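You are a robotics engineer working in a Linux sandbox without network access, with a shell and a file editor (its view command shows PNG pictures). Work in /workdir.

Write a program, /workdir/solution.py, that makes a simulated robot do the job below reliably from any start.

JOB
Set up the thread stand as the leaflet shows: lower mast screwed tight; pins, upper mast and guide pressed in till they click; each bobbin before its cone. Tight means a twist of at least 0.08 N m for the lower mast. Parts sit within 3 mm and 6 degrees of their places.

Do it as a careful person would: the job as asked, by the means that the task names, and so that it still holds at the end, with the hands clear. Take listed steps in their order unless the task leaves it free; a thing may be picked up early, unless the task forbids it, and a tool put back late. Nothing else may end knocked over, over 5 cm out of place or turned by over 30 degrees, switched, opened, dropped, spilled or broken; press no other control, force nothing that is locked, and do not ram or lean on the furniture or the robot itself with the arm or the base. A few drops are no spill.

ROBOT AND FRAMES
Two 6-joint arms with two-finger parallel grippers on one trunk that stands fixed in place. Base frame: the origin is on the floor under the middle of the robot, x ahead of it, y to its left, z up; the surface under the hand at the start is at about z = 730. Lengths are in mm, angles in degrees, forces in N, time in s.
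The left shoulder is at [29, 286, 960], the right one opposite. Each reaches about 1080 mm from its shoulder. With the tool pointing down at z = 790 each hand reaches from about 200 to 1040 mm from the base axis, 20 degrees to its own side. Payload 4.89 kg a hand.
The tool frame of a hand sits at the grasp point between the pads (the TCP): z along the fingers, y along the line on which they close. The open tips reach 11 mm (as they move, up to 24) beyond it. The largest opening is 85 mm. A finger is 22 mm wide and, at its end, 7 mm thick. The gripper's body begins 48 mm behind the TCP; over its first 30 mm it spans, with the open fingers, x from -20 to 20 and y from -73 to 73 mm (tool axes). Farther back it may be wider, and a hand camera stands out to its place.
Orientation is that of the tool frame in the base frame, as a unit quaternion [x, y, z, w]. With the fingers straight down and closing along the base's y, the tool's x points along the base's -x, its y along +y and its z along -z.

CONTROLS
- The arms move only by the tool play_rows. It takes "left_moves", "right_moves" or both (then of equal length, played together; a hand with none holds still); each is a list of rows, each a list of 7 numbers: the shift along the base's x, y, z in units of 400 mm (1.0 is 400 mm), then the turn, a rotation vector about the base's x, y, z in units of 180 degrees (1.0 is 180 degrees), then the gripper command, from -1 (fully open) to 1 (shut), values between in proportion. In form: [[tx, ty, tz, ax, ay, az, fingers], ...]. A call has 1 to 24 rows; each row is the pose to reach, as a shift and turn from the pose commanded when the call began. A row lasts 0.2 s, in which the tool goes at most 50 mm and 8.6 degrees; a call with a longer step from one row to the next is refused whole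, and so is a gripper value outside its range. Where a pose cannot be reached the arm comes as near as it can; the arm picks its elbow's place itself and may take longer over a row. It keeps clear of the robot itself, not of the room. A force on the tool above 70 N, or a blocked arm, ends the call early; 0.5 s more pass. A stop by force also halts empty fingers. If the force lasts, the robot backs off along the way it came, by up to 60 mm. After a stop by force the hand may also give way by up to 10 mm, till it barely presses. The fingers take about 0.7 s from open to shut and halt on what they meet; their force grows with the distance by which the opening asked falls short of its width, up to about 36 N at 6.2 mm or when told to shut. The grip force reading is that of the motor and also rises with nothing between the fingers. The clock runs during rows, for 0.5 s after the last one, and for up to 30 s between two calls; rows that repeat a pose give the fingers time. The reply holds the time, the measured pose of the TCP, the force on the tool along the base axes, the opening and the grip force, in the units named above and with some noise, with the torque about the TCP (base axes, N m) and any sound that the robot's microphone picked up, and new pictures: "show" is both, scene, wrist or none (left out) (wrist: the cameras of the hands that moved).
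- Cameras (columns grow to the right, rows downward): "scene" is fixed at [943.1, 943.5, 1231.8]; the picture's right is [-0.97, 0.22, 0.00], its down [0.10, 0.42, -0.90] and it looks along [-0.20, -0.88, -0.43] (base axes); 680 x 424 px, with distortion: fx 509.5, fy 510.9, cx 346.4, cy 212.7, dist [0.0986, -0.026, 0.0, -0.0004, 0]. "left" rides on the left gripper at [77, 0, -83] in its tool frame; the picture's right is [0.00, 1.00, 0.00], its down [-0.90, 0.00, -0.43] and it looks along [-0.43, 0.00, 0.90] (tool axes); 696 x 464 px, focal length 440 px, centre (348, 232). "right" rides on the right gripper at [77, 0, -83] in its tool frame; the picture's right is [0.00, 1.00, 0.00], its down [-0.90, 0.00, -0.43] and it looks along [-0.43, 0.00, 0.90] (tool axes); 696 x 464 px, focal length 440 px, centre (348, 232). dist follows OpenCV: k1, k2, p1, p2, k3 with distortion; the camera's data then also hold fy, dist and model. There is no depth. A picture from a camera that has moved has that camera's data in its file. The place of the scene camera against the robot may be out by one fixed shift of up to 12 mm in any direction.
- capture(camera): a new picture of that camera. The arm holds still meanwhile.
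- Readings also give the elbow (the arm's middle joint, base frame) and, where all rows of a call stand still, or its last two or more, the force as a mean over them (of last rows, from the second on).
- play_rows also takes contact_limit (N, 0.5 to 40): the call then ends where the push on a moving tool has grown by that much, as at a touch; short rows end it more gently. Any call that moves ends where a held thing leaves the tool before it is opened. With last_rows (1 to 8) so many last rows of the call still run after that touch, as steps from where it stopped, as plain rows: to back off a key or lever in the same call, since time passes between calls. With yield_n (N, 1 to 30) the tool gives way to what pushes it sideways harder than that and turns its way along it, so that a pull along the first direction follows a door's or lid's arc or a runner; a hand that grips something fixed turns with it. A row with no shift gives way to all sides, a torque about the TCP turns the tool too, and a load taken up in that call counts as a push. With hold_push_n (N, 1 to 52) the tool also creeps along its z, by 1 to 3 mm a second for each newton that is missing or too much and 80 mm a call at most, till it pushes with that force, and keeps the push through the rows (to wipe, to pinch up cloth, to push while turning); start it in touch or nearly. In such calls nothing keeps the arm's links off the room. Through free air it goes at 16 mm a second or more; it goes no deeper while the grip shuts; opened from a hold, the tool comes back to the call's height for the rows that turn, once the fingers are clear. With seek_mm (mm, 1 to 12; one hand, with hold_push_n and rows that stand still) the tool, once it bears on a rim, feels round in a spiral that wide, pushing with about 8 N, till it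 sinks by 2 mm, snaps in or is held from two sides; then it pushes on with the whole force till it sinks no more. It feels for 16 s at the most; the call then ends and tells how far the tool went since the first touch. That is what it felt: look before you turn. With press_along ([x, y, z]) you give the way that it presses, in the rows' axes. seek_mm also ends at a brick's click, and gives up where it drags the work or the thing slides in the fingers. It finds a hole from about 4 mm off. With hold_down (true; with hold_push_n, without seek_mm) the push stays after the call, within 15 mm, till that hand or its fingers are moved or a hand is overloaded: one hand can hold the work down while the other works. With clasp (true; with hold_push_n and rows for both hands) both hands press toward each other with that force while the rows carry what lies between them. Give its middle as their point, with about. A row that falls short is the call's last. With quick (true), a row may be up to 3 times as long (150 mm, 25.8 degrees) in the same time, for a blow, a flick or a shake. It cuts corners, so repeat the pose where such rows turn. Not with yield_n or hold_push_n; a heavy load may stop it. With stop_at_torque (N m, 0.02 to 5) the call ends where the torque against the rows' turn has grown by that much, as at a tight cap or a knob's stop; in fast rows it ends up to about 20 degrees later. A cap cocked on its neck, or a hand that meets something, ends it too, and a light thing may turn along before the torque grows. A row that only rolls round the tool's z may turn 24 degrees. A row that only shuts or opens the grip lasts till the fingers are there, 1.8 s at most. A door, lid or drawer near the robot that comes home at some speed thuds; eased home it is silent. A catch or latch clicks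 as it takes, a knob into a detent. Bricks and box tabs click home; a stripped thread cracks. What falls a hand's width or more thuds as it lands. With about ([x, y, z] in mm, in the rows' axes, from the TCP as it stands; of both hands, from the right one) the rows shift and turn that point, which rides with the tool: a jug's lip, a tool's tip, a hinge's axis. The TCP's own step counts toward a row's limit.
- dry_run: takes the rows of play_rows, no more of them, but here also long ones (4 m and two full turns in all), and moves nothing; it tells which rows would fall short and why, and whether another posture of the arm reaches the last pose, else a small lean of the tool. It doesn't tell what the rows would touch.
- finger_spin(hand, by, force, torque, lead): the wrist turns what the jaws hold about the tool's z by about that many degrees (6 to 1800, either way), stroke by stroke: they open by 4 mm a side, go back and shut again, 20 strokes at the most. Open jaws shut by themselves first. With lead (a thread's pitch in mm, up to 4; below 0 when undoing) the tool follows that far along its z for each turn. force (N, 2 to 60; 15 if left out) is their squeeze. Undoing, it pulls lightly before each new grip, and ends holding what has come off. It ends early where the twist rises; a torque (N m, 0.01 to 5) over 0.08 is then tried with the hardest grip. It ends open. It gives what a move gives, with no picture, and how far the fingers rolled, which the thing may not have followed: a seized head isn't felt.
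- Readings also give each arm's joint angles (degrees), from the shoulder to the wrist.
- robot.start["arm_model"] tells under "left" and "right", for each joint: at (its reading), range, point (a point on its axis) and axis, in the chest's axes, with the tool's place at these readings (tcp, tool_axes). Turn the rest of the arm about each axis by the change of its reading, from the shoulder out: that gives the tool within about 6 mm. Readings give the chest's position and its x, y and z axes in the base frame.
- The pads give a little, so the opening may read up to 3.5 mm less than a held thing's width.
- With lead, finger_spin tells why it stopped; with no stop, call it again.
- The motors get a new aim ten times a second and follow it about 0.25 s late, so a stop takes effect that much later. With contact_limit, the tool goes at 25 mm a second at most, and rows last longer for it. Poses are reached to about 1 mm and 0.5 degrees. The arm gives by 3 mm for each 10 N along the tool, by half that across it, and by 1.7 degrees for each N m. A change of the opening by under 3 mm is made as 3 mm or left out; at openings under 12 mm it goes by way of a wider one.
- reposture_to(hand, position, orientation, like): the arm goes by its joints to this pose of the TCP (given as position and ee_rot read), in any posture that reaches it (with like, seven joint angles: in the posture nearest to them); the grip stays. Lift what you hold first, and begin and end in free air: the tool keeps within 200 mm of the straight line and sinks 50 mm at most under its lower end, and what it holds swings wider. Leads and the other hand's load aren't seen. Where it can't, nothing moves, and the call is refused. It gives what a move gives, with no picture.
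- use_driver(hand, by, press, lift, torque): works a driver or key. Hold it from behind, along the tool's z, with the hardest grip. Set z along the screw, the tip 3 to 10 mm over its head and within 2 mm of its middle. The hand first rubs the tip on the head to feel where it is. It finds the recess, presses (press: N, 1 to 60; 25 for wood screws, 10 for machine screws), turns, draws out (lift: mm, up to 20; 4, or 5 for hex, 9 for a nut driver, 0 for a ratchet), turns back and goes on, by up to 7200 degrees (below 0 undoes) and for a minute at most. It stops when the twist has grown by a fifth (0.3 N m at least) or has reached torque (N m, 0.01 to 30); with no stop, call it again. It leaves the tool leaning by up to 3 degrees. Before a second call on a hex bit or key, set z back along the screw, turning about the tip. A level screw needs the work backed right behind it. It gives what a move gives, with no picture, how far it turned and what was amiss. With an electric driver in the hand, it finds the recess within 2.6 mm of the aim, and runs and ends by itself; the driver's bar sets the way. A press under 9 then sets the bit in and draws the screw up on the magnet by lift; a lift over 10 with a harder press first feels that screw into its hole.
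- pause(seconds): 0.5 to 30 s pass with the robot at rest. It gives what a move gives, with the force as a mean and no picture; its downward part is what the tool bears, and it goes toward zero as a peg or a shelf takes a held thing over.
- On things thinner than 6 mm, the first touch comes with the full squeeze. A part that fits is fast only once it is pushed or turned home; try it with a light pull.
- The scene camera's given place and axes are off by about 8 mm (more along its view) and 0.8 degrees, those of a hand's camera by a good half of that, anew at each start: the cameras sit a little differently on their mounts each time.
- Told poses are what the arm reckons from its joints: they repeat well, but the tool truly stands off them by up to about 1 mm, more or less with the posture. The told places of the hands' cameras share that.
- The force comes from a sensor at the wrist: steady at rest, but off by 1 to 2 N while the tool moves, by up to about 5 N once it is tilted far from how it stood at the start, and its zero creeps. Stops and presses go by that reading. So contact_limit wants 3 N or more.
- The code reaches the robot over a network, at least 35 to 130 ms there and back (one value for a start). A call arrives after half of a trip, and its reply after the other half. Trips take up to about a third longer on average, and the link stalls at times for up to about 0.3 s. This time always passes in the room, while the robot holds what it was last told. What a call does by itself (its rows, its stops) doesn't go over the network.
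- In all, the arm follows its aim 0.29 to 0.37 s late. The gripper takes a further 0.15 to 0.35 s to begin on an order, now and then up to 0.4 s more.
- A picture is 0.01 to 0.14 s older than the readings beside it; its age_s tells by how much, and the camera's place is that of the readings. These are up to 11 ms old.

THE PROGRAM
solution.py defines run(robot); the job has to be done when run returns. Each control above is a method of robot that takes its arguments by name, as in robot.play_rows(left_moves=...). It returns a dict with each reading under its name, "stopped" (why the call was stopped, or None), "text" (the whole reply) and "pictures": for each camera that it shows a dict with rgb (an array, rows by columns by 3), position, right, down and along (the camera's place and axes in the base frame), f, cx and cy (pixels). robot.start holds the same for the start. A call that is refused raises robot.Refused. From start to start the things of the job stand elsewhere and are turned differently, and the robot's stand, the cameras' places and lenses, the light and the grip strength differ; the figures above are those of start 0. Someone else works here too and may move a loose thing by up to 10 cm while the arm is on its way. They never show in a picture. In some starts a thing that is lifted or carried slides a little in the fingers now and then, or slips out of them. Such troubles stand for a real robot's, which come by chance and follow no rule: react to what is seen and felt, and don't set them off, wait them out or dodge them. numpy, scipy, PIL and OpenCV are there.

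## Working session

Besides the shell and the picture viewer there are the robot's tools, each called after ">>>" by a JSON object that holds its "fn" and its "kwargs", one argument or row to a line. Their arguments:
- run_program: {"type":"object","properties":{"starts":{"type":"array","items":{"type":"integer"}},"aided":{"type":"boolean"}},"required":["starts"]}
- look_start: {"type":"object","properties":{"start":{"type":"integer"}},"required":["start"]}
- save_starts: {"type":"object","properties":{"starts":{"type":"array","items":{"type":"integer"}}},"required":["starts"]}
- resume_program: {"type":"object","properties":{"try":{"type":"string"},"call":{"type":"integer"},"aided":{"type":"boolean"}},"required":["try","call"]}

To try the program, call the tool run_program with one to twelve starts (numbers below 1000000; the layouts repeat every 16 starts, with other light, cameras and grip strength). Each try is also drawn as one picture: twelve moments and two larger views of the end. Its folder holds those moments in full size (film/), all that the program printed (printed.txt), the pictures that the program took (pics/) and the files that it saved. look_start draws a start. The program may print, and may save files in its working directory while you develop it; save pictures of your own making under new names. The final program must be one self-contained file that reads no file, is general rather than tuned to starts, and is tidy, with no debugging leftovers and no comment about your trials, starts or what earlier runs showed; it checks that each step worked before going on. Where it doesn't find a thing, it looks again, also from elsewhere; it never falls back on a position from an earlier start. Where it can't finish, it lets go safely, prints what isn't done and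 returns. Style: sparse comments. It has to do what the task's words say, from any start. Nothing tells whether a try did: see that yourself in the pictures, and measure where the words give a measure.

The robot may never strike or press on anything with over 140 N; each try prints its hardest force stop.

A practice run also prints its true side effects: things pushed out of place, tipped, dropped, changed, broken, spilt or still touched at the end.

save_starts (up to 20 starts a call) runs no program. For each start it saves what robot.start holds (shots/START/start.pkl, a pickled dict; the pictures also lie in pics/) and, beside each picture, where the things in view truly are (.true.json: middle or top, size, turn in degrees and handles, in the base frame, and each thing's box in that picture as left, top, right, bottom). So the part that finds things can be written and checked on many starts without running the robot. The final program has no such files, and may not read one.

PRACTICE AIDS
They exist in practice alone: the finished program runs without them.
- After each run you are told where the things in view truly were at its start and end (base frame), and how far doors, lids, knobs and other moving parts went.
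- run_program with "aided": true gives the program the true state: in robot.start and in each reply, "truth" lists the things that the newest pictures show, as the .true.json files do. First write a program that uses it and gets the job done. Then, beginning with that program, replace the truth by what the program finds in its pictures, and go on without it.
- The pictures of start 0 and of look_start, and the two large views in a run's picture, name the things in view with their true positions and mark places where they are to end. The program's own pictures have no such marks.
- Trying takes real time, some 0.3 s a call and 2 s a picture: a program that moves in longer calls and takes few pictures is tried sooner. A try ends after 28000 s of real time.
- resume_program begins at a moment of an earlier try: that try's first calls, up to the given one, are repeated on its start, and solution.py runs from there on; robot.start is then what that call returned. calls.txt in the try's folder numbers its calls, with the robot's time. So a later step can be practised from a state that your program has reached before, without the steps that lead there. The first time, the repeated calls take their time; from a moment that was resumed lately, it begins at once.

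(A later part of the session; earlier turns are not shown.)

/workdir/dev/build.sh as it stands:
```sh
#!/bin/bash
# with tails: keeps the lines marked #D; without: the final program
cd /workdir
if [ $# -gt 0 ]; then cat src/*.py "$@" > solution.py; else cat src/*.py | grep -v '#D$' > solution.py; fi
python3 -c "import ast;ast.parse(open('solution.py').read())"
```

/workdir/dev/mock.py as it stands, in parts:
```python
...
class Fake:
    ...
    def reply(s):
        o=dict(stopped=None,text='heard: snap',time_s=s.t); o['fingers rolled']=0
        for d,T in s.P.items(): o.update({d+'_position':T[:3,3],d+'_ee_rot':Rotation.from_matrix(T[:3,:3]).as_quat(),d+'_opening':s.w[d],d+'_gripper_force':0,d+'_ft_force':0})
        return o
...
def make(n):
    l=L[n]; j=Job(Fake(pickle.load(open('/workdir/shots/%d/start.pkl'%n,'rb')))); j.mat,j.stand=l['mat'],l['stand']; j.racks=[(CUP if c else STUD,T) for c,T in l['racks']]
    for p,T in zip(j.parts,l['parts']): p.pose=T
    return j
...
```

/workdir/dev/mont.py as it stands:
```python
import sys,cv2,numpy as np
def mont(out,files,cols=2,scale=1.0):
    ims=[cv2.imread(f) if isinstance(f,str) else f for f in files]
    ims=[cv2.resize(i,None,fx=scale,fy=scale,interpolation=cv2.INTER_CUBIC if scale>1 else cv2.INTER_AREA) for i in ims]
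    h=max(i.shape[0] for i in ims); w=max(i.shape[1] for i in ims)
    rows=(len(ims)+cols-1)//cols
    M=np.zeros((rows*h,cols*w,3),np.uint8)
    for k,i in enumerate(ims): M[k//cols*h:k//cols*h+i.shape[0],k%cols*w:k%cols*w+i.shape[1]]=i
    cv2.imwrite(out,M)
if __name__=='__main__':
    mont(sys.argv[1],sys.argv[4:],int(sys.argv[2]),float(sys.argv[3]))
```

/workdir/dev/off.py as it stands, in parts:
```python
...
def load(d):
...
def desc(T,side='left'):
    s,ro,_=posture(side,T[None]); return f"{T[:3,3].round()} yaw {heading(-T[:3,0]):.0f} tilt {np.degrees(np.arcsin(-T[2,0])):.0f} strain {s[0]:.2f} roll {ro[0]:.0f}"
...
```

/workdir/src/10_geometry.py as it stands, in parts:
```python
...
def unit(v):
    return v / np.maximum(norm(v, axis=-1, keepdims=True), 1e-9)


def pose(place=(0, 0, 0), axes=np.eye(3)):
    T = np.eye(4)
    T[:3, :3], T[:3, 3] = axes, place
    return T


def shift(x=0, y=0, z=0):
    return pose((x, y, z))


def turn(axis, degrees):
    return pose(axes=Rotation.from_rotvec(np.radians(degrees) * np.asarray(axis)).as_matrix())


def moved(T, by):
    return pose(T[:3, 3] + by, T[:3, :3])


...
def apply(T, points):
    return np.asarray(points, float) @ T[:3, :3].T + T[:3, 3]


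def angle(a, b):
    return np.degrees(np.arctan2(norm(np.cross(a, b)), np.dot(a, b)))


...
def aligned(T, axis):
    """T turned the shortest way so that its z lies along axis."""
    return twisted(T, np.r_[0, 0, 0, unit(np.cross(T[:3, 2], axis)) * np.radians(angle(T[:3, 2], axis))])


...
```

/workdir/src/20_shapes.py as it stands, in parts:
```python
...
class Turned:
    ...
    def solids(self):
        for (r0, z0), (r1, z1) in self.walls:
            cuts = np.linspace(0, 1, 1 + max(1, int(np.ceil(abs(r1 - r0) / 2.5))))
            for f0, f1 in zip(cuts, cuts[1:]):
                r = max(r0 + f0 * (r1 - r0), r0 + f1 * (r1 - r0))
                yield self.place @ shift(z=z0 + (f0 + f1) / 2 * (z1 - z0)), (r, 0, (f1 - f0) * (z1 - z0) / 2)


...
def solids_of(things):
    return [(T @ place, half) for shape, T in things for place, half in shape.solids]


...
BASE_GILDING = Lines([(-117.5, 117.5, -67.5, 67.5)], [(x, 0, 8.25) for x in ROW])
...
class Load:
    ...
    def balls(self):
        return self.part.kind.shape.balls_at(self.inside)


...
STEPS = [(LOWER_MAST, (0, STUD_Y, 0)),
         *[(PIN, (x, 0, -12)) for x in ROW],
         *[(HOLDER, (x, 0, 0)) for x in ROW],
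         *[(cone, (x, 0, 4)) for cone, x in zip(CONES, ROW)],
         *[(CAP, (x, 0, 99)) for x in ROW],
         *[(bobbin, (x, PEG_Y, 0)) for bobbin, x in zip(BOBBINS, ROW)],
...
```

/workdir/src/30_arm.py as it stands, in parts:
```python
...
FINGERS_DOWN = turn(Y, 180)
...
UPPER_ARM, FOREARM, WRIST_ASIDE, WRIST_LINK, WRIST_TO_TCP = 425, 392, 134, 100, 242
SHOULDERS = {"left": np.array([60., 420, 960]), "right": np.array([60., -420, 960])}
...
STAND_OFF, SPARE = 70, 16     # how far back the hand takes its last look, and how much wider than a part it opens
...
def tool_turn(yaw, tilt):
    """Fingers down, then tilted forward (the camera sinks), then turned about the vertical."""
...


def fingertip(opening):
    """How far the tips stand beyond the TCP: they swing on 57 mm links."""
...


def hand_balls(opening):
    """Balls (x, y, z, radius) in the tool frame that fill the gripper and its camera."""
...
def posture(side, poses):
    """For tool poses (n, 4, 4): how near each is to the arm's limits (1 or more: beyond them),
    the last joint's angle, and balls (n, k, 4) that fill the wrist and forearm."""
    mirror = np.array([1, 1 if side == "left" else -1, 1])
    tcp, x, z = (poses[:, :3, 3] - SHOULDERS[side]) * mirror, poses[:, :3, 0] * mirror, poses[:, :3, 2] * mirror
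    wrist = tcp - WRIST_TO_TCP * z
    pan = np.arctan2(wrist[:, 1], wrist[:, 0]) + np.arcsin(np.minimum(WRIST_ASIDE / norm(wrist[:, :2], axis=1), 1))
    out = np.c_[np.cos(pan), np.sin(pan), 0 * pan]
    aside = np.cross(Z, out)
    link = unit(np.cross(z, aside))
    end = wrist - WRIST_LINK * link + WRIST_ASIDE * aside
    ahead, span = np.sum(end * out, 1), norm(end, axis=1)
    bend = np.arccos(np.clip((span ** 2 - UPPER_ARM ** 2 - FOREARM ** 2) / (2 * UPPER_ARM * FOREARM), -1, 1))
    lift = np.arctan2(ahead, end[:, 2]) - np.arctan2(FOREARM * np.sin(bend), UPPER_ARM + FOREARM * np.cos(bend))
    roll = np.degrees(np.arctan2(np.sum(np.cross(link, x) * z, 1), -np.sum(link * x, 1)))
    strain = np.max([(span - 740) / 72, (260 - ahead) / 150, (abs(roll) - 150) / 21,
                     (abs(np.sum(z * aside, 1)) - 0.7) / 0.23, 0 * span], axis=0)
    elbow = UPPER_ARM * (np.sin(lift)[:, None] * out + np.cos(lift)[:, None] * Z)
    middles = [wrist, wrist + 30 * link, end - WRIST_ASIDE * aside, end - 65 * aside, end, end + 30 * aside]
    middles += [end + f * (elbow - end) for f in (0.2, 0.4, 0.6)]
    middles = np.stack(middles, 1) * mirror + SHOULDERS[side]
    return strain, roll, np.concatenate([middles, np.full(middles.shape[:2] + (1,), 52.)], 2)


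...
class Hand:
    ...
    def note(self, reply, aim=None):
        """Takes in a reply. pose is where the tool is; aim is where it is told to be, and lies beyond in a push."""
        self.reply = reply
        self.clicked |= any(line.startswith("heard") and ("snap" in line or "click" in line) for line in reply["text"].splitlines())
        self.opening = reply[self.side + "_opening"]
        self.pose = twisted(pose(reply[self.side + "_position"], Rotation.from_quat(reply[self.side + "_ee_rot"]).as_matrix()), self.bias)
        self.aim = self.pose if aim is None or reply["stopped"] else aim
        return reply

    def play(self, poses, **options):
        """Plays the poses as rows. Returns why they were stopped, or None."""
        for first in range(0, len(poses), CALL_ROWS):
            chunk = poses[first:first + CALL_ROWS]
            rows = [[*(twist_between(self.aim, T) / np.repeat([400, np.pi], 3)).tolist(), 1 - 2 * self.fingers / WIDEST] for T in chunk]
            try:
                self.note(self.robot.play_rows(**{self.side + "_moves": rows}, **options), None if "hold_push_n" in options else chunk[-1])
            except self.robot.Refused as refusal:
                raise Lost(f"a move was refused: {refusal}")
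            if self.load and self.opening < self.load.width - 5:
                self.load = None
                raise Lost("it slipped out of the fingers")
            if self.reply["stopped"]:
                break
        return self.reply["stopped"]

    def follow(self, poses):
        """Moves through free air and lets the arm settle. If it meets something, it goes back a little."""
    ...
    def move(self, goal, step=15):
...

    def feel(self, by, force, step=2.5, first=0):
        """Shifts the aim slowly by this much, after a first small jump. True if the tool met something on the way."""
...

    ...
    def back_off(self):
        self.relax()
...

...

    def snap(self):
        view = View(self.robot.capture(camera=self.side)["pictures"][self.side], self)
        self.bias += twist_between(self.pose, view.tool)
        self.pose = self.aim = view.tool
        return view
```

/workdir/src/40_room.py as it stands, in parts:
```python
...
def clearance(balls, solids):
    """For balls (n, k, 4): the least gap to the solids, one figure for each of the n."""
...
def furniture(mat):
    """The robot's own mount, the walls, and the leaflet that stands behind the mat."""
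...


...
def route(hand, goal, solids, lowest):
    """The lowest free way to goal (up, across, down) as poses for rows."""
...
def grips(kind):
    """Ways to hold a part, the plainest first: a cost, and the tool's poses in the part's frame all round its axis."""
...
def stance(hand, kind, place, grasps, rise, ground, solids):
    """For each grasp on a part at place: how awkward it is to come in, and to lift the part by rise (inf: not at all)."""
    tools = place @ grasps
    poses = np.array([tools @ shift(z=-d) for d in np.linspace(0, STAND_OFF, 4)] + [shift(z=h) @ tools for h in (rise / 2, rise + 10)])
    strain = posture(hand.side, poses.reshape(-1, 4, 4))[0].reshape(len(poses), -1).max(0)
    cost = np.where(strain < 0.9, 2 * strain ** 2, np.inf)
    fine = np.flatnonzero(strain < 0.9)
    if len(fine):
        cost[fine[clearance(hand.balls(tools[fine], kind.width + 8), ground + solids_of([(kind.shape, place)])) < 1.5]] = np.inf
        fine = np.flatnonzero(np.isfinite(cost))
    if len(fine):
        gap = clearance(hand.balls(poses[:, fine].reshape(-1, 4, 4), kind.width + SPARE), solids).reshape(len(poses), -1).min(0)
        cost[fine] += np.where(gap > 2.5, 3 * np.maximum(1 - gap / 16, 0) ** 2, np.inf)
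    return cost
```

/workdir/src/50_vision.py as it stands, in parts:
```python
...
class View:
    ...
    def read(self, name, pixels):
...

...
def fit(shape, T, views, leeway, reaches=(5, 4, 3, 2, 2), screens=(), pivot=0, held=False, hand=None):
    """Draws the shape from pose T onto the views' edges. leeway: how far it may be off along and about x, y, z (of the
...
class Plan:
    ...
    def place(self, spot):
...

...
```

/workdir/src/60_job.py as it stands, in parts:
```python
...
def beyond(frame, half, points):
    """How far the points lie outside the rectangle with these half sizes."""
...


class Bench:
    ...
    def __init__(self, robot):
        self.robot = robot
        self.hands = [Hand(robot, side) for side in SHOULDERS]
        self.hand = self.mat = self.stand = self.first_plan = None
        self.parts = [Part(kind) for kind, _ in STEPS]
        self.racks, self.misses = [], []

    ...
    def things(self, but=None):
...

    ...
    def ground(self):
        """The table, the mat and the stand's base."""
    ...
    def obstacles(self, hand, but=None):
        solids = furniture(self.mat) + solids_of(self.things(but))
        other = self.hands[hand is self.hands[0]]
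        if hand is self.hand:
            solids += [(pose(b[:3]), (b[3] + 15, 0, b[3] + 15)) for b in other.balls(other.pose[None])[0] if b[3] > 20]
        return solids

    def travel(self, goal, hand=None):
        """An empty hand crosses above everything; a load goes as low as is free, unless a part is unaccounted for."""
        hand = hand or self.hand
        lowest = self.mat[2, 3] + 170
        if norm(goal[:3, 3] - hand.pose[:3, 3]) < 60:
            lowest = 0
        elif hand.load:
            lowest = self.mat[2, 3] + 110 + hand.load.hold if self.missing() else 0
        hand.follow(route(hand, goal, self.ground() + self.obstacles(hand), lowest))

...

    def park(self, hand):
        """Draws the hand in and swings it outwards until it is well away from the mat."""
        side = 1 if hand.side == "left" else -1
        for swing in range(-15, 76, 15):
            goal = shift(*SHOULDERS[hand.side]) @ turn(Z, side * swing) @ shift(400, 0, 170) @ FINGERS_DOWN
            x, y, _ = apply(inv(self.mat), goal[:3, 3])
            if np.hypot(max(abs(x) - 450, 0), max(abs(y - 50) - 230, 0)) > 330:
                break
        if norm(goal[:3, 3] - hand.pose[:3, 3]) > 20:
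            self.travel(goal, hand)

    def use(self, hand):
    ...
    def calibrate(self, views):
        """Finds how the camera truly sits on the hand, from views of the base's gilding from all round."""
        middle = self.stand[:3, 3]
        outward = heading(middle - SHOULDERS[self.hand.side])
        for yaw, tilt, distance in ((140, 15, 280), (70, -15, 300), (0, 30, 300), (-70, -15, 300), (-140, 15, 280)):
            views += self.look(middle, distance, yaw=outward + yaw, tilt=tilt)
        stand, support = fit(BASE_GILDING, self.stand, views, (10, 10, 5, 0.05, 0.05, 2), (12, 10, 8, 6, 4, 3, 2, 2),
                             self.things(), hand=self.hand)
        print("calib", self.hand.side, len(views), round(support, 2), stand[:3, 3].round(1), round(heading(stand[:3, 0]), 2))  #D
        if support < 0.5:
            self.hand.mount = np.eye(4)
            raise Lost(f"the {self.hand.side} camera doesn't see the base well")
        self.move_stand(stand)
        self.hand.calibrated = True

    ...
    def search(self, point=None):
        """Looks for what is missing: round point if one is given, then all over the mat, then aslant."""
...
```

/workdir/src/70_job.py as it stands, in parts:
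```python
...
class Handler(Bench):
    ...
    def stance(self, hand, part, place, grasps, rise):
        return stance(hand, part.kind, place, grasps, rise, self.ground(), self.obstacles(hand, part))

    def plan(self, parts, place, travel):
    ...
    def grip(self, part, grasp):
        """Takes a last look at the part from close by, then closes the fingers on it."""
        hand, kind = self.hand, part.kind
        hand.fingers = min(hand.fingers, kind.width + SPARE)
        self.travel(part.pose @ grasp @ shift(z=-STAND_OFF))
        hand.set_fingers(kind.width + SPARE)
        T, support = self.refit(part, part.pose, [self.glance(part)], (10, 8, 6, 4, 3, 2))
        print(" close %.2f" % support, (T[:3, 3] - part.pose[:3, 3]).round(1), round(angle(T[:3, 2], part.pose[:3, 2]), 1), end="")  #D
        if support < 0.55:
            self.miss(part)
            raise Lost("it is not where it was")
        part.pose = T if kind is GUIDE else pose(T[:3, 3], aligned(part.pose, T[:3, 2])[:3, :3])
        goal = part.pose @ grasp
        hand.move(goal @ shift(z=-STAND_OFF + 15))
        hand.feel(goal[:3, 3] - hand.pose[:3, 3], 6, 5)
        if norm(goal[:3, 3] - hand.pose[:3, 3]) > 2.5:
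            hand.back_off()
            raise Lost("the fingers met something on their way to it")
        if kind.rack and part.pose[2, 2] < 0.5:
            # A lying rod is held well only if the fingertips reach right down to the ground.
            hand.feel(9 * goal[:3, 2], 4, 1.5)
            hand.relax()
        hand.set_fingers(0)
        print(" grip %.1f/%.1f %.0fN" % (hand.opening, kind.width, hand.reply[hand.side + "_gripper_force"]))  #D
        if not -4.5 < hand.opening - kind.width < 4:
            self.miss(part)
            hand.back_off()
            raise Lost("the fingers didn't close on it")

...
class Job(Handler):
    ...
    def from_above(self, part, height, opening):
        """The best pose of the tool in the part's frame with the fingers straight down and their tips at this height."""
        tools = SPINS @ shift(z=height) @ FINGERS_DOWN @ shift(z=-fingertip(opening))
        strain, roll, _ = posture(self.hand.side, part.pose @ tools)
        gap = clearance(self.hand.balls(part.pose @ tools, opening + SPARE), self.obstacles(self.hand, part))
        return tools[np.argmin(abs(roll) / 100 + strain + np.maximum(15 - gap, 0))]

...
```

```bash
cd /workdir && cat > /tmp/a.py <<'E'
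exec(open('/workdir/dev/off.py').read())
import re
out=pickle.load(open('runs/022_start20/reach.pkl','rb'))
print(out[0][1][:400])
rows=[]
for T,t in out:
    tcp=T[:3,3]-SHOULDERS['left']; z=T[:3,2]; wrist=tcp-242*z
    pan=np.arctan2(wrist[1],wrist[0])+np.arcsin(min(134/norm(wrist[:2]),1)); o=np.array([np.cos(pan),np.sin(pan),0]); aside=np.cross(Z,o)
    link=unit(np.cross(z,aside)); end=wrist-100*link+134*aside
    m=re.search(r'row 1: ([^;]*); short by (\S+) mm',t)
    s,roll,b=posture('left',T[None])
    rows.append((round(end@o),round(norm(end)),round(norm(wrist[:2])),round(end[2]),round(T[2,3]),round(norm(tcp[:2])),round(angle(z,-Z)),round(roll[0]),m and (m.group(1)[-22:],m.group(2))))
for r in sorted(rows,key=lambda r:r[0]):
    if 60<r[0]<175: print(*r)
E
python3 /tmp/a.py
```

```text
left hand would fall short: row 1 (row 1: the arm would meet the robot's body; short by 10.0 mm and 4.0 degrees; no clear posture reaches the last pose from here; it does with the tool turned by [-8.0, 13.0, 0.0] degrees about the base axes)
61 145 209 132 850 209 0 -14 (" meet the robot's body", '21.0')
62 63 206 4 770 265 20 11 (" meet the robot's body", '93.0')
63 70 201 -30 770 293 30 8 (" meet the robot's body", '106.0')
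64 90 212 63 790 248 10 -73 (" meet the robot's body", '48.0')
66 106 208 83 850 273 20 5 (" meet the robot's body", '26.0')
67 85 214 52 770 214 0 -95 (" meet the robot's body", '79.0')
67 143 214 126 850 246 10 -84 (" meet the robot's body", '14.0')
69 213 215 202 920 215 0 -47 None
70 196 216 183 920 257 10 -28 None
71 91 217 56 790 258 10 -46 (" meet the robot's body", '64.0')
71 214 217 202 920 217 0 -83 None
72 79 217 34 770 234 10 33 (" meet the robot's body", '67.0')
72 150 218 132 850 218 0 -18 (" meet the robot's body", '11.0')
72 199 217 185 920 229 10 41 None
73 90 218 52 790 259 10 -22 (" meet the robot's body", '46.0')
73 151 219 133 850 239 10 -105 (" meet the robot's body", '4.0')
73 196 218 182 920 244 10 17 None
73 103 219 72 790 219 0 -16 (" meet the robot's body", '63.0')
74 88 220 47 770 251 10 -84 (" meet the robot's body", '68.0')
74 92 211 55 850 279 30 26 (" meet the robot's body", '33.0')
75 77 215 -18 770 258 30 41 (" meet the robot's body", '79.0')
76 92 221 52 770 221 0 17 (" meet the robot's body", '60.0')
76 77 211 -9 790 297 30 14 (" meet the robot's body", '53.0')
77 216 222 202 920 222 0 -45 None
77 211 222 196 920 253 10 -83 None
79 219 224 204 920 239 10 -111 None
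81 215 225 199 920 251 10 -92 None
81 108 225 72 790 225 0 28 (" meet the robot's body", '40.0')
82 143 226 116 850 285 20 -88 (" meet the robot's body", '9.0')
82 149 224 125 850 272 30 -120 (" meet the robot's body", '13.0')
83 103 227 60 790 265 10 -62 (" meet the robot's body", '37.0')
83 104 226 63 790 262 10 -70 (" meet the robot's body", '53.0')
83 110 227 72 790 227 0 5 (" meet the robot's body", '39.0')
84 219 228 202 920 228 0 17 None
84 98 226 52 790 266 10 -15 (" meet the robot's body", '42.0')
85 220 227 203 920 256 20 -117 None
86 102 228 55 790 242 10 40 (" meet the robot's body", '49.0')
87 111 230 68 790 258 10 -87 (" meet the robot's body", '40.0')
88 143 230 112 850 271 10 -23 (" meet the robot's body", '8.0')
89 104 231 54 790 248 10 34 (" meet the robot's body", '55.0')
89 159 231 132 850 231 0 30 None
90 104 233 52 770 233 0 -22 (" meet the robot's body", '49.0')
90 104 232 51 790 269 10 -5 (" meet the robot's body", '54.0')
92 161 235 132 850 235 0 30 None
93 93 231 5 770 286 20 19 (" meet the robot's body", '55.0')
94 101 235 35 770 297 30 -108 (" meet the robot's body", '55.0')
95 159 229 128 920 289 30 33 None
95 162 236 132 850 236 0 31 None
95 163 237 132 850 237 0 -66 None
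96 109 237 52 770 237 0 25 (" meet the robot's body", '62.0')
97 117 234 66 850 270 30 47 (" meet the robot's body", '52.0')
97 166 238 135 850 249 10 -114 None
98 224 239 202 920 239 0 0 None
98 153 239 118 850 293 20 -91 None
98 224 239 202 920 239 0 -43 None
99 122 240 72 790 240 0 -103 (" meet the robot's body", '35.0')
100 101 237 8 770 282 20 29 (" meet the robot's body", '54.0')
100 106 240 33 770 282 10 -25 (" meet the robot's body", '42.0')
101 226 242 202 920 242 0 -76 None
102 125 242 72 790 242 0 -18 (" meet the robot's body", '30.0')
103 125 243 72 790 243 0 -34 (" meet the robot's body", '39.0')
103 115 244 49 770 267 10 -93 (" meet the robot's body", '42.0')
104 188 240 157 920 289 20 26 None
104 227 244 202 920 244 0 -29 None
107 228 246 202 920 246 0 0 None
108 229 248 202 920 248 0 9 None
108 170 247 132 850 247 0 -44 None
108 123 247 58 790 287 10 -53 (" meet the robot's body", '38.0')
108 162 247 121 850 283 10 -66 None
108 227 247 200 920 277 20 -111 None
110 200 247 167 920 264 20 53 None
110 221 249 192 920 283 10 -70 None
110 110 245 5 770 299 20 21 (" meet the robot's body", '64.0')
111 213 249 181 920 288 10 -7 None
111 172 250 131 850 270 10 -99 None
111 122 250 52 770 250 0 28 (" meet the robot's body", '34.0')
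112 173 251 132 850 251 0 -89 None
112 133 250 72 790 250 0 26 (" meet the robot's body", '21.0')
113 129 251 61 790 287 10 -66 (" meet the robot's body", '18.0')
113 134 252 72 790 252 0 8 (" meet the robot's body", '17.0')
114 175 253 132 850 253 0 35 None
114 125 253 51 770 272 10 -99 (" meet the robot's body", '37.0')
114 175 253 132 850 253 0 -29 None
115 126 253 52 770 253 0 7 (" meet the robot's body", '28.0')
115 161 252 113 850 294 10 -30 None
116 127 253 53 790 275 10 30 (" meet the robot's body", '22.0')
118 126 256 46 770 285 10 -81 (" meet the robot's body", '24.0')
118 131 255 57 790 295 10 -51 (" meet the robot's body", '14.0')
119 227 257 193 920 290 10 -72 None
119 163 256 111 850 293 10 -3 None
119 175 256 128 850 281 10 -90 None
119 234 256 202 920 256 0 -91 None
120 134 257 61 790 294 10 -63 (" meet the robot's body", '12.0')
120 126 257 39 770 295 10 -58 (" meet the robot's body", '34.0')
120 224 257 189 920 296 10 -56 None
120 235 258 202 920 258 0 -41 None
120 140 257 72 790 257 0 19 (" meet the robot's body", '11.0')
120 120 254 8 770 299 20 31 (" meet the robot's body", '47.0')
121 235 258 202 920 258 0 -27 None
121 167 258 116 850 299 10 -42 None
122 133 259 52 770 259 0 34 (" meet the robot's body", '18.0')
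122 236 259 202 920 259 0 -7 None
122 236 259 202 920 259 0 -66 None
124 143 261 72 790 261 0 -82 (" meet the robot's body", '8.0')
125 171 261 117 850 301 10 -49 None
126 193 261 146 920 276 30 62 None
127 183 263 132 850 263 0 -66 None
127 136 264 47 770 290 10 -86 (" meet the robot's body", '16.0')
127 145 260 70 850 290 30 54 (" meet the robot's body", '4.0')
127 137 263 52 770 263 0 -85 (" meet the robot's body", '23.0')
128 147 264 72 790 264 0 32 (" meet the robot's body", '7.0')
128 140 264 56 790 278 10 44 (" meet the robot's body", '8.0')
129 231 265 191 920 300 10 -67 None
130 140 266 52 770 266 0 -94 (" meet the robot's body", '10.0')
130 141 265 55 790 307 10 -38 (" meet the robot's body", '8.0')
130 149 266 72 790 266 0 -22 None
130 133 265 32 770 295 10 16 (" meet the robot's body", '17.0')
132 144 268 56 790 281 10 45 (" meet the robot's body", '4.0')
135 153 271 72 790 271 0 0 None
135 189 270 132 850 270 0 -81 None
136 190 272 132 850 272 0 -31 None
137 228 271 182 920 299 10 21 None
137 154 272 72 790 272 0 -10 None
138 149 273 55 790 288 10 42 None
138 147 273 52 770 273 0 16 None
138 191 273 132 850 273 0 37 None
140 193 275 132 850 275 0 -79 None
141 145 275 33 770 301 10 25 (" meet the robot's body", '11.0')
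141 150 276 52 770 276 0 -51 None
141 241 275 196 920 302 10 -82 None
142 194 276 132 850 276 0 7 None
142 194 277 132 850 277 0 -60 None
142 151 275 52 790 306 10 16 None
144 235 278 186 920 291 10 46 None
146 149 279 33 770 303 10 29 None
146 163 280 72 790 280 0 -2 None
146 244 280 195 920 309 10 -79 None
147 250 281 202 920 281 0 -24 None
147 164 281 72 790 281 0 -45 None
150 166 283 72 790 283 0 -10 None
151 160 284 55 790 303 10 38 None
153 161 286 50 770 304 10 -96 None
156 171 289 72 790 289 0 -57 None
159 257 292 202 920 292 0 -63 None
160 175 292 72 790 292 0 -43 None
160 208 293 132 850 293 0 -18 None
161 208 293 132 850 293 0 -77 None
161 258 294 202 920 294 0 -56 None
162 170 294 52 770 294 0 -28 None
163 259 295 202 920 295 0 31 None
163 260 295 202 920 295 0 2 None
163 248 294 187 920 308 10 48 None
164 211 296 132 850 296 0 -20 None
165 212 297 132 850 297 0 -69 None
165 180 297 72 790 297 0 -22 None
166 212 298 132 850 298 0 -91 None
166 212 298 132 850 298 0 -12 None
168 176 300 52 770 300 0 -86 None
```

```bash
cd /workdir && ls pics | head -150 | tr '\n' ' '; ls runs/002_start0 runs/004_start0 | head -60 | tr '\n' ' '
```

```text
a.png room.png s019.png tops.png tops2.png runs/002_start0: calls.txt film film.png leaf_0.pkl leaf_0.png leaf_1.pkl leaf_1.png leaf_2.pkl leaf_2.png leaf_3.pkl leaf_3.png leaf_all.pkl leaf_all.png part_0.pkl part_0.png part_1.pkl part_1.png part_2.pkl part_2.png pics printed.txt solution.py  runs/004_start0: cal_00.pkl cal_00.png calls.txt film film.png pics printed.txt solution.py 
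```

```bash
cd /workdir && python3 -c "
import cv2,numpy as np
a=[cv2.imread('runs/002_start0/leaf_%d.png'%i) for i in range(4)]
cv2.imwrite('pics/leaf4.png',np.vstack([np.hstack(a[:2]),np.hstack(a[2:])]))"
```

```text
(no output)
```

View /workdir/pics/leaf4.png

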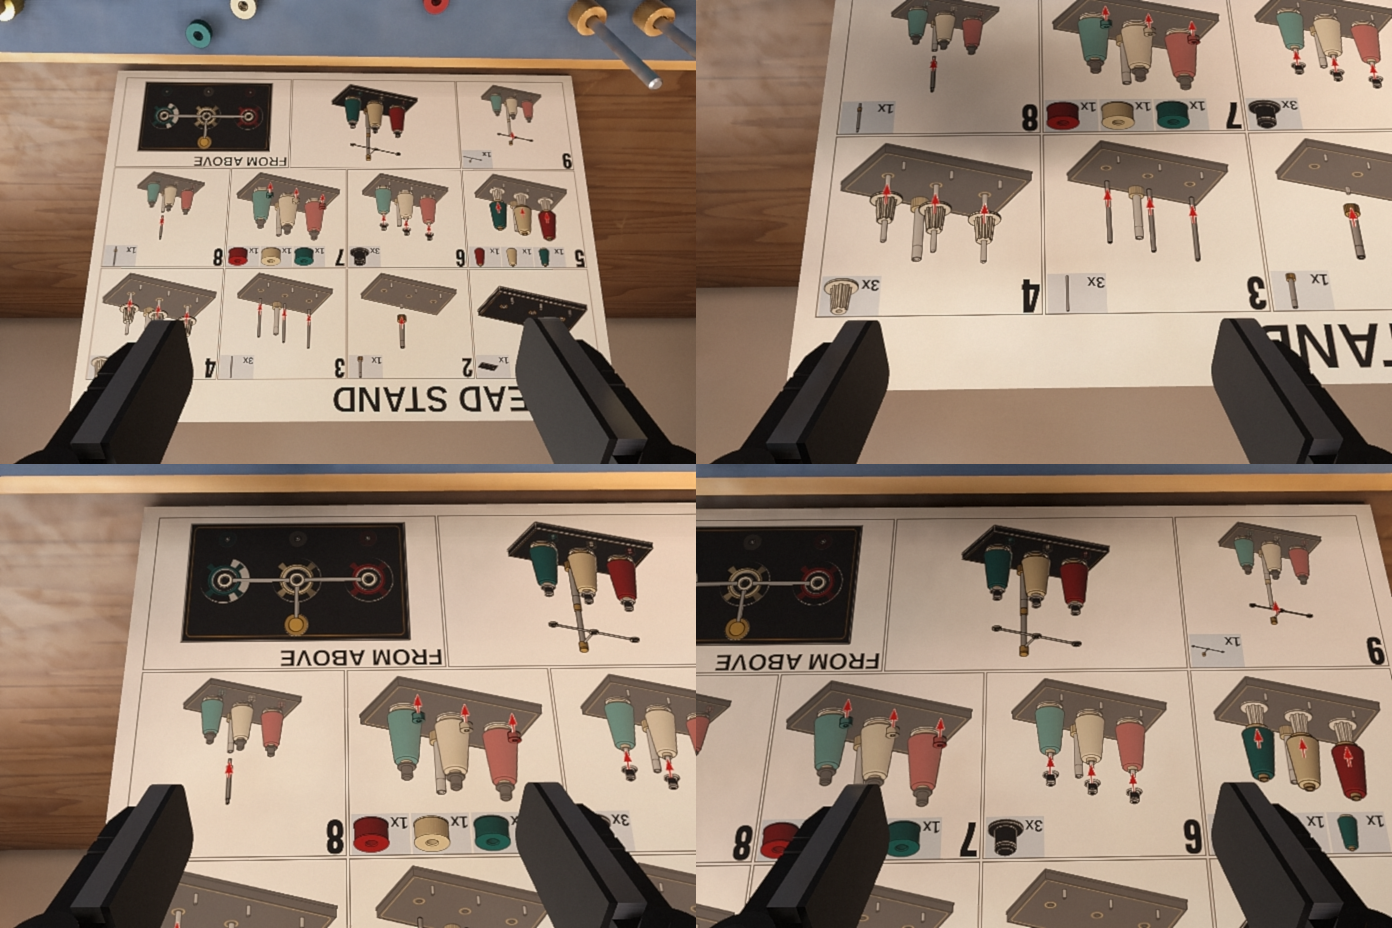

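```bash
cd /workdir && cat > /tmp/a.py <<'E'
exec(open('/workdir/dev/off.py').read())
r=pickle.load(open('runs/021_start20/rec.pkl','rb'))
print([j['range'] for j in r['start']['arm_model']['left']['joints']] if 'joints' in r['start']['arm_model']['left'] else r['start']['arm_model']['left'])
def P(o,s): return pose(o[s+'_position'],Rotation.from_quat(o[s+'_ee_rot']).as_matrix())
for i in (419,421,424,425,426,427,429,430,432,434,436,438,440,441,444,445,447,449,454):
    o=r['log'][i-1][2]; T=P(o,'right')
    pan=np.radians(-o['left_joint angles'][0]); aside=np.array([-np.sin(pan),np.cos(pan),0])
    a=SHOULDERS['left']-138*aside; b=np.array(o['left_elbow'])-138*aside
    seg=a+np.linspace(0,1,30)[:,None]*(b-a)
    own=hand_balls(85); B=np.vstack([np.c_[apply(T,own[:,:3]),own[:,3]],posture('right',T[None])[2][0]])
    D=norm(B[:,None,:3]-seg,axis=2)-B[:,3:]
    k=np.unravel_index(D.argmin(),D.shape)
    print(i,'other arm' in o['text'],D.min().round(),'ball',k[0]-len(own),'seg',k[1])
E
python3 /tmp/a.py; cat dev/off.py
```

```text
{'at': [-88.43, 1.75, 0.0, 96.93, 98.67, 90.01, -88.42], 'range': [[-170.0, 170.0], [-95.0, 112.0], [0.0, 0.0], [2.0, 164.0], [-66.0, 273.0], [-170.0, 170.0], [-175.0, 175.0]], 'point': [[60.0, 420.0, 0.0], [198.0, 416.2, 0.0], [198.0, 416.2, 0.0], [67.4, 432.8, 424.8], [78.0, 820.1, 365.7], [204.9, 816.7, 365.6], [207.6, 916.6, 265.6]], 'axis': [[0.0, 0.0, -1.0], [-0.9996, 0.0274, 0.0], [0.0, 0.0, 0.0], [-0.9996, 0.0274, 0.0], [0.9996, -0.0274, 0.0], [0.0274, 0.9996, -0.0001], [0.0002, 0.0001, 1.0]], 'slides': [False, False, False, False, False, False, False], 'tcp': [207.6, 916.6, 123.6], 'tool_axes': [[-1.0, -0.0002, 0.0002], [-0.0002, 1.0, -0.0001], [-0.0002, -0.0001, -1.0]]}
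419 False 78.0 ball 2 seg 18
421 False 179.0 ball -46 seg 8
424 True 64.0 ball 2 seg 18
425 True 65.0 ball 2 seg 18
426 False 98.0 ball 2 seg 18
427 True 71.0 ball -46 seg 7
429 False 199.0 ball -1 seg 6
430 False 158.0 ball -46 seg 0
432 False 103.0 ball -20 seg 2
434 False 101.0 ball 0 seg 14
436 False 156.0 ball -106 seg 1
438 False 119.0 ball -106 seg 1
440 False 167.0 ball -107 seg 1
441 False 98.0 ball -106 seg 0
444 False 92.0 ball 0 seg 15
445 True 63.0 ball -1 seg 6
447 False 87.0 ball -1 seg 6
449 True 67.0 ball -1 seg 5
454 False 247.0 ball 1 seg 7
import sys,glob,pickle,json,os,time
sys.path.insert(0,'/workdir/dev')
from mont import mont
exec(compile(''.join(open(f).read() for f in sorted(glob.glob('/workdir/src/*.py'))),'sol','exec'))
np.set_printoptions(precision=2,suppress=True,linewidth=170)
class Rb: pass
def load(d):
    r=pickle.load(open(d+'/rec.pkl','rb')); rb=Rb(); rb.start=r['start']; j=Job(rb); j.mat=r['mat']; j.stand=r['stand']; H={h.side:h for h in j.hands}
    for h in j.hands: h.mount=r['mounts'][h.side]
    V=[]
    for v in r['views']:
        H[v['side']].opening=v['opening']; w=View(v['picture'],H[v['side']]); w.rec=v; V.append(w)
    last=[o for n,k,o in r['log'] if 'left_position' in o][-1]
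    for h in j.hands: h.note(last)
    return j,V,r
def desc(T,side='left'):
    s,ro,_=posture(side,T[None]); return f"{T[:3,3].round()} yaw {heading(-T[:3,0]):.0f} tilt {np.degrees(np.arcsin(-T[2,0])):.0f} strain {s[0]:.2f} roll {ro[0]:.0f}"
def draw(view,shape,T,im=None,col=(0,0,255),k=1):
    if im is None: im=cv2.resize(view.picture['rgb'][...,::-1],None,fx=k,fy=k,interpolation=cv2.INTER_CUBIC)
    p,_=shape.outline(apply(inv(T),view.camera[:3,3])); px=(view.project(apply(T,p))+.5)*k-.5
    for x,y in px: cv2.circle(im,(int(round(x)),int(round(y))),1 if k>1 else 0,col,-1)
    return im
def crop(view,point,half=40,k=4,shapes=()):
    im=cv2.resize(view.picture['rgb'][...,::-1],None,fx=k,fy=k,interpolation=cv2.INTER_CUBIC)
    for s,T,c in shapes: draw(view,s,T,im,c,k)
    c=(view.project(np.array(point,float))+.5)*k
    return cv2.getRectSubPix(im,(2*half*k,2*half*k),(float(c[0]),float(c[1])))
def recal(j,V):
    h=V[0].hand
    j.stand,_=fit(BASE_GILDING,j.stand,V,(10,10,5,.05,.05,2),(4,3,2,2),hand=h)
    j.mat=j.stand@shift(0,25,-16)
def truth(start):
    d='/workdir/shots/%d/pics/'%(start%16); seen={}
    for c in ('scene','left','right'):
        for t in json.load(open(d+'000_%s.true.json'%c))['things']: seen[(t['name'],*t['centre'])]=t
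    return list(seen.values())
RECS=[d for d in sorted(glob.glob('/workdir/runs/010*'))+sorted(glob.glob('/workdir/runs/008*')) if '47' not in d]
def num(d): return int(d.split('start')[-1])
def ladder(v,T,r,zs,point,half=39,k=8,rings=()):
    im=cv2.resize(v.picture['rgb'][...,::-1],None,fx=k,fy=k,interpolation=cv2.INTER_CUBIC)
    eye=apply(inv(T),v.camera[:3,3]); near=unit(eye*[1,1,0])
    for z in zs:
        x,y=(v.project(apply(T,z*Z+r*near))+.5)*k-.5
        cv2.circle(im,(int(x),int(y)),2,(0,0,255),-1); cv2.putText(im,str(z),(int(x)+8,int(y)+4),0,.4,(0,255,0),1)
    for rr,z in rings:
        for x,y in (v.project(apply(T,z*Z+rr*SPINS[:,:3,0]))+.5)*k-.5: cv2.circle(im,(int(x),int(y)),1,(255,255,0),-1)
    c=(v.project(np.array(point,float))+.5)*k
    return cv2.getRectSubPix(im,(2*half*k,2*half*k),(float(c[0]),float(c[1])))
def state(j,v):
    j.stand=v.rec['stand']
    for p,(T,s) in zip(j.parts,v.rec['parts']): p.pose,p.seated=T,s
    j.racks=[(CUP if c else STUD,T) for c,T in v.rec['racks']]
    j.hand=v.hand; ld=v.rec['load']; j.hand.load=ld and Load(j.parts[ld[0]],ld[1],ld[2])
def sheet(name,ims,cols):
    ims=ims+[np.zeros_like(ims[0])]*(-len(ims)%cols)
    cv2.imwrite('/workdir/pics/'+name,np.vstack([np.hstack(ims[i:i+cols]) for i in range(0,len(ims),cols)]))
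```

View /workdir/pics/room.png

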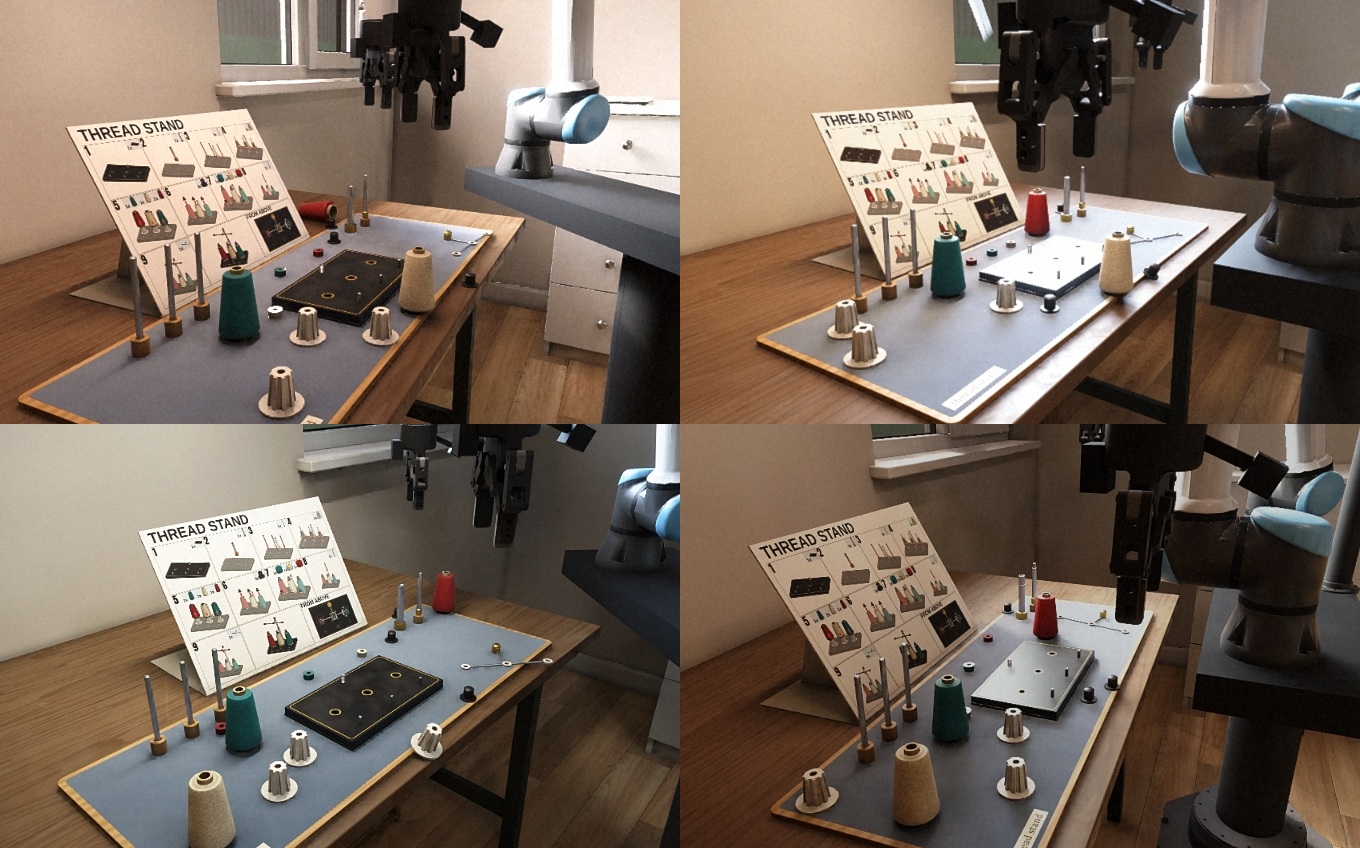

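```bash
cd /workdir && cp -r src /tmp/src_021 && python3 - <<'E'
import re
def sub(f,a,b,n=1):
    t=open(f).read(); assert t.count(a)>=1,(f,a); assert n==0 or t.count(a)==n,(f,a,t.count(a)); open(f,'w').write(t.replace(a,b))
A,R,V,B,J=['src/%s.py'%s for s in ('30_arm','40_room','50_vision','60_job','70_job')]
sub(A,'''    """For tool poses (n, 4, 4): how near each is to the arm's limits (1 or more: beyond them),
    the last joint's angle, and balls (n, k, 4) that fill the wrist and forearm."""''','''    """For tool poses (n, 4, 4): how near each is to the arm's limits (1 or more: beyond them), the last
    joint's angle, balls (n, k, 4) that fill the wrist and forearm, and the upper arm's ends (n, 2, 3)."""''')
sub(A,"(span - 740) / 72, (260 - ahead) / 150, (abs(roll) - 150) / 21,","(span - 740) / 72, (198 - span) / 50, (260 - ahead) / 170, (abs(roll) - 150) / 21,")
sub(A,'''    return strain, roll, np.concatenate([middles, np.full(middles.shape[:2] + (1,), 52.)], 2)''','''    upper = np.stack([-WRIST_ASIDE * aside, elbow - WRIST_ASIDE * aside], 1) * mirror + SHOULDERS[side]
    return strain, roll, np.concatenate([middles, np.full(middles.shape[:2] + (1,), 52.)], 2), upper''')
for f in (R,J): sub(f,"strain, roll, _ = posture","strain, roll, *_ = posture",0)
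sub(A,'''        self.aim = self.pose if aim is None or reply["stopped"] else aim
''','''        self.stopped = reply["stopped"] or ("out of reach" if "out of reach" in reply["text"] else None)
        self.aim = self.pose if aim is None or self.stopped else aim
''')
sub(A,'''            if self.reply["stopped"]:
                break
        return self.reply["stopped"]''','''            if self.stopped:
                break
        return self.stopped''')
sub(A,'''    def snap(self):''','''    def solids(self, T):
        """What the other arm must keep clear of when this one's tool is at T."""
        shoulder, elbow = posture(self.side, T[None])[3][0]
        upper = aligned(pose((shoulder + elbow) / 2), elbow - shoulder), (75, 0, UPPER_ARM / 2 + 75)
        return [upper] + [(pose(b[:3]), (b[3] + 15, 0, b[3] + 15)) for b in self.balls(T[None])[0] if b[3] > 20]

    def snap(self):''')
sub(B,'''        solids = furniture(self.mat) + solids_of(self.things(but))
        other = self.hands[hand is self.hands[0]]
        if hand is self.hand:
            solids += [(pose(b[:3]), (b[3] + 15, 0, b[3] + 15)) for b in other.balls(other.pose[None])[0] if b[3] > 20]
        return solids
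''','''        other = self.hands[hand is self.hands[0]]
        return furniture(self.mat) + solids_of(self.things(but)) + other.solids(other.pose if hand is self.hand else self.parking(other))
''')
sub(B,'''    def park(self, hand):
        """Draws the hand in and swings it outwards until it is well away from the mat."""
        side = 1 if hand.side == "left" else -1
        for swing in range(-15, 76, 15):
            goal = shift(*SHOULDERS[hand.side]) @ turn(Z, side * swing) @ shift(400, 0, 170) @ FINGERS_DOWN
            x, y, _ = apply(inv(self.mat), goal[:3, 3])
            if np.hypot(max(abs(x) - 450, 0), max(abs(y - 50) - 230, 0)) > 330:
                break
        if norm(goal[:3, 3] - hand.pose[:3, 3]) > 20:
            self.travel(goal, hand)
''','''    def parking(self, hand):
        """The hand drawn in and swung outwards until it is well away from the mat."""
        side = 1 if hand.side == "left" else -1
        for swing in range(-15, 121, 15):
            goal = shift(*SHOULDERS[hand.side]) @ turn(Z, side * swing) @ shift(400, 0, 170) @ FINGERS_DOWN
            x, y, _ = apply(inv(self.mat), goal[:3, 3])
            if np.hypot(max(abs(x) - 450, 0), max(abs(y - 50) - 230, 0)) > 330:
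                break
        return goal

    def park(self, hand):
        self.hand = hand
        if norm(self.parking(hand)[:3, 3] - hand.pose[:3, 3]) > 20:
            self.travel(self.parking(hand))
''')
sub(B,'''    def travel(self, goal, hand=None):
        """An empty hand crosses above everything; a load goes as low as is free, unless a part is unaccounted for."""
        hand = hand or self.hand
''','''    def travel(self, goal):
        """An empty hand crosses above everything; a load goes as low as is free, unless a part is unaccounted for."""
        hand = self.hand
''')
sub(B,'''        stand, support = fit(BASE_GILDING, self.stand, views, (10, 10, 5, 0.05, 0.05, 2), (12, 10, 8, 6, 4, 3, 2, 2),
                             self.things(), hand=self.hand)''','''        leeway = (0.5, 0.5, 0.3, 0.02, 0.02, 0.1) if any(hand.calibrated for hand in self.hands) else (10, 10, 5, 0.05, 0.05, 2)
        stand, support = fit(BASE_GILDING, self.stand, views, leeway, (12, 10, 8, 6, 4, 3, 2, 2), self.things(), hand=self.hand)''')
# stance: ground at both openings
sub(R,'''    fine = np.flatnonzero(strain < 0.9)
    if len(fine):
        cost[fine[clearance(hand.balls(tools[fine], kind.width + 8), ground + solids_of([(kind.shape, place)])) < 1.5]] = np.inf
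        fine = np.flatnonzero(np.isfinite(cost))
    if len(fine):
''','''    for opening in (kind.width + 8, kind.width + SPARE):
        if len(fine := np.flatnonzero(np.isfinite(cost))):
            cost[fine[clearance(hand.balls(tools[fine], opening), ground + solids_of([(kind.shape, place)])) < 1.5]] = np.inf
    if len(fine := np.flatnonzero(np.isfinite(cost))):
''')
sub(J,'''        return stance(hand, part.kind, place, grasps, rise, self.ground(), self.obstacles(hand, part))
''','''        solids = self.obstacles(hand, part)
        if beyond(self.stand, (123, 73), [place[:3, 3]]) > 0:
            solids += self.ground()[2:]
        cost = stance(hand, part.kind, place, grasps, rise, self.ground(), solids)
        for bump in self.bumps:
            cost += 4 * (norm((place @ grasps - bump)[:, :3] * [25, 25, 25, 1], axis=(1, 2)) < 16)
        return cost
''')
sub(J,'''        if norm(goal[:3, 3] - hand.pose[:3, 3]) > 2.5:
            hand.back_off()''','''        if norm(goal[:3, 3] - hand.pose[:3, 3]) > 2.5:
            self.bumps.append(goal)
            hand.back_off()''')
sub(B,"self.racks, self.misses = [], []","self.racks = []\n        self.misses, self.bumps = [], []    # where a part was looked for in vain, and tool poses that met something")
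E
sed -i 's/s,ro,_=posture/s,ro,*_=posture/' dev/off.py
(TRIES=1 timeout 500 python3 -u dev/mock.py 4 13 > /tmp/m1.txt 2>&1 &) ; timeout 500 python3 -u dev/mock.py 2 7; sleep 20; cat /tmp/m1.txt
```

```text
2 t521 cpu65 l0 l0 l0 l0 l30 l-50 l30 l10 l0 l0 l0 l0 l40!4.4 l10 l10 l10 l0 l0 []
7 t501 cpu51 l0 l0 l0 l0 l30 l-50 l30 l0 l0 l0 l0 l0 l10 l10 l10 l10 l0 l0 []
```

```bash
sleep 45; cat /tmp/m1.txt; pgrep -fa mock
```

```text
5805 timeout 500 python3 -u dev/mock.py 4 13
```

```bash
cd /workdir && kill 5805; cat > /tmp/a.py <<'E'
__name__='x'
exec(open('/workdir/dev/mock.py').read())
j=make(4); j.use(j.hands[0])
for k,(kind,seat) in enumerate(STEPS[:14]):
    j.parts[k].pose=j.stand@shift(*seat); j.parts[k].seated=True
print(j.stand[:3,3], desc(j.parking(j.hands[0])))
for k in (14,15):
  kind,seat=STEPS[k]; place=j.stand@shift(*seat); part=j.parts[k]
  for hand in j.hands:
    t=time.time();res=[]
    for cost,g in grips(kind):
        c=j.stance(hand,part,place,g,kind.travel)
        if np.isfinite(c.min()): res.append((round(cost+c.min(),1),desc(place@g[c.argmin()],hand.side)))
    print(k,hand.side,len(res),sorted(res)[:3],time.time()-t)
E
python3 /tmp/a.py
```

```text
[375.  600.  754.3] [-140.  766. 1130.] yaw 120 tilt 0 strain 0.00 roll -20
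14 left 11 [(np.float64(1.9), '[319. 601. 782.] yaw -15 tilt 10 strain 0.62 roll -84'), (np.float64(2.4), '[319. 601. 784.] yaw -15 tilt 10 strain 0.61 roll -84'), (np.float64(3.1), '[318. 601. 787.] yaw -15 tilt 10 strain 0.61 roll -84')] 2.8071303367614746
14 right 0 [] 0.2008204460144043
15 left 0 [] 1.4138603210449219
15 right 0 [] 0.37861156463623047
```

```bash
cd /workdir && cat > /tmp/a.py <<'E'
__name__='x'
exec(open('/workdir/dev/mock.py').read())
j=make(4); j.use(j.hands[0])
for k,(kind,seat) in enumerate(STEPS[:15]):
    j.parts[k].pose=j.stand@shift(*seat); j.parts[k].seated=True
kind,seat=STEPS[15]; place=j.stand@shift(*seat); part=j.parts[15]
L,R=j.hands
sol=furniture(j.mat)+solids_of(j.things(part))
for cost,g in grips(kind):
    c=stance(R,kind,place,g,kind.travel,j.ground(),sol)
    for i in np.flatnonzero(np.isfinite(c)):
        T=place@g[i]; P=np.array([T,T@shift(z=-70)])
        gaps=[clearance(R.balls(P,36),L.solids(shift(*SHOULDERS['left'])@turn(Z,s)@shift(400,0,170)@FINGERS_DOWN)).min().round() for s in (75,105,120,135,148)]
        print(round(cost+c[i],1),desc(T,'right'),'tip %.1f'%(g[i]@[0,0,fingertip(kind.width),1])[2],np.array(gaps))
E
python3 /tmp/a.py
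```

```text
5.1 [317. 514. 783.] yaw 45 tilt 20 strain 0.73 roll 22 tip 6.5 [-70. -69. -46. -14.  17.]
5.3 [317. 514. 783.] yaw -135 tilt -20 strain 0.73 roll -158 tip 6.5 [-70. -69. -46. -14.  17.]
5.5 [316. 513. 786.] yaw 45 tilt 20 strain 0.72 roll 22 tip 9.3 [-71. -70. -48. -15.  16.]
5.7 [316. 513. 786.] yaw -135 tilt -20 strain 0.72 roll -158 tip 9.3 [-71. -70. -48. -15.  16.]
4.8 [313. 510. 784.] yaw 45 tilt 30 strain 0.31 roll 22 tip 9.0 [-120.  -77.  -42.   -8.   20.]
5.1 [313. 510. 784.] yaw -135 tilt -30 strain 0.39 roll -158 tip 9.0 [-120.  -77.  -42.   -8.   20.]
```

```bash
cd /workdir && cat > dev/x_width.py <<'E'

def run(robot):
    h=Hand(robot,'left'); h.fingers=20
    for yaw in (0,20):
      for above in (121,114,108,102,96,88):
        tip=865-above
        T=moved(tool_turn(yaw,0),[565-58,855,tip+fingertip(20)])
        h.follow(route(h,T,[],0 if (yaw,above)!=(0,121) else 950))
        met=h.feel(42*X,3,1.5)
        print('yaw',yaw,'pin top behind TCP %.0f'%(865-h.pose[2,3]),met,'radius %.1f'%(561-h.pose[0,3]),h.reply['left_ft_force'],h.reply['left_ft_torque'])
        h.move(T)
    h.move(moved(T,150*Z))
E
dev/build.sh dev/x_width.py
```

```text
(no output)
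```

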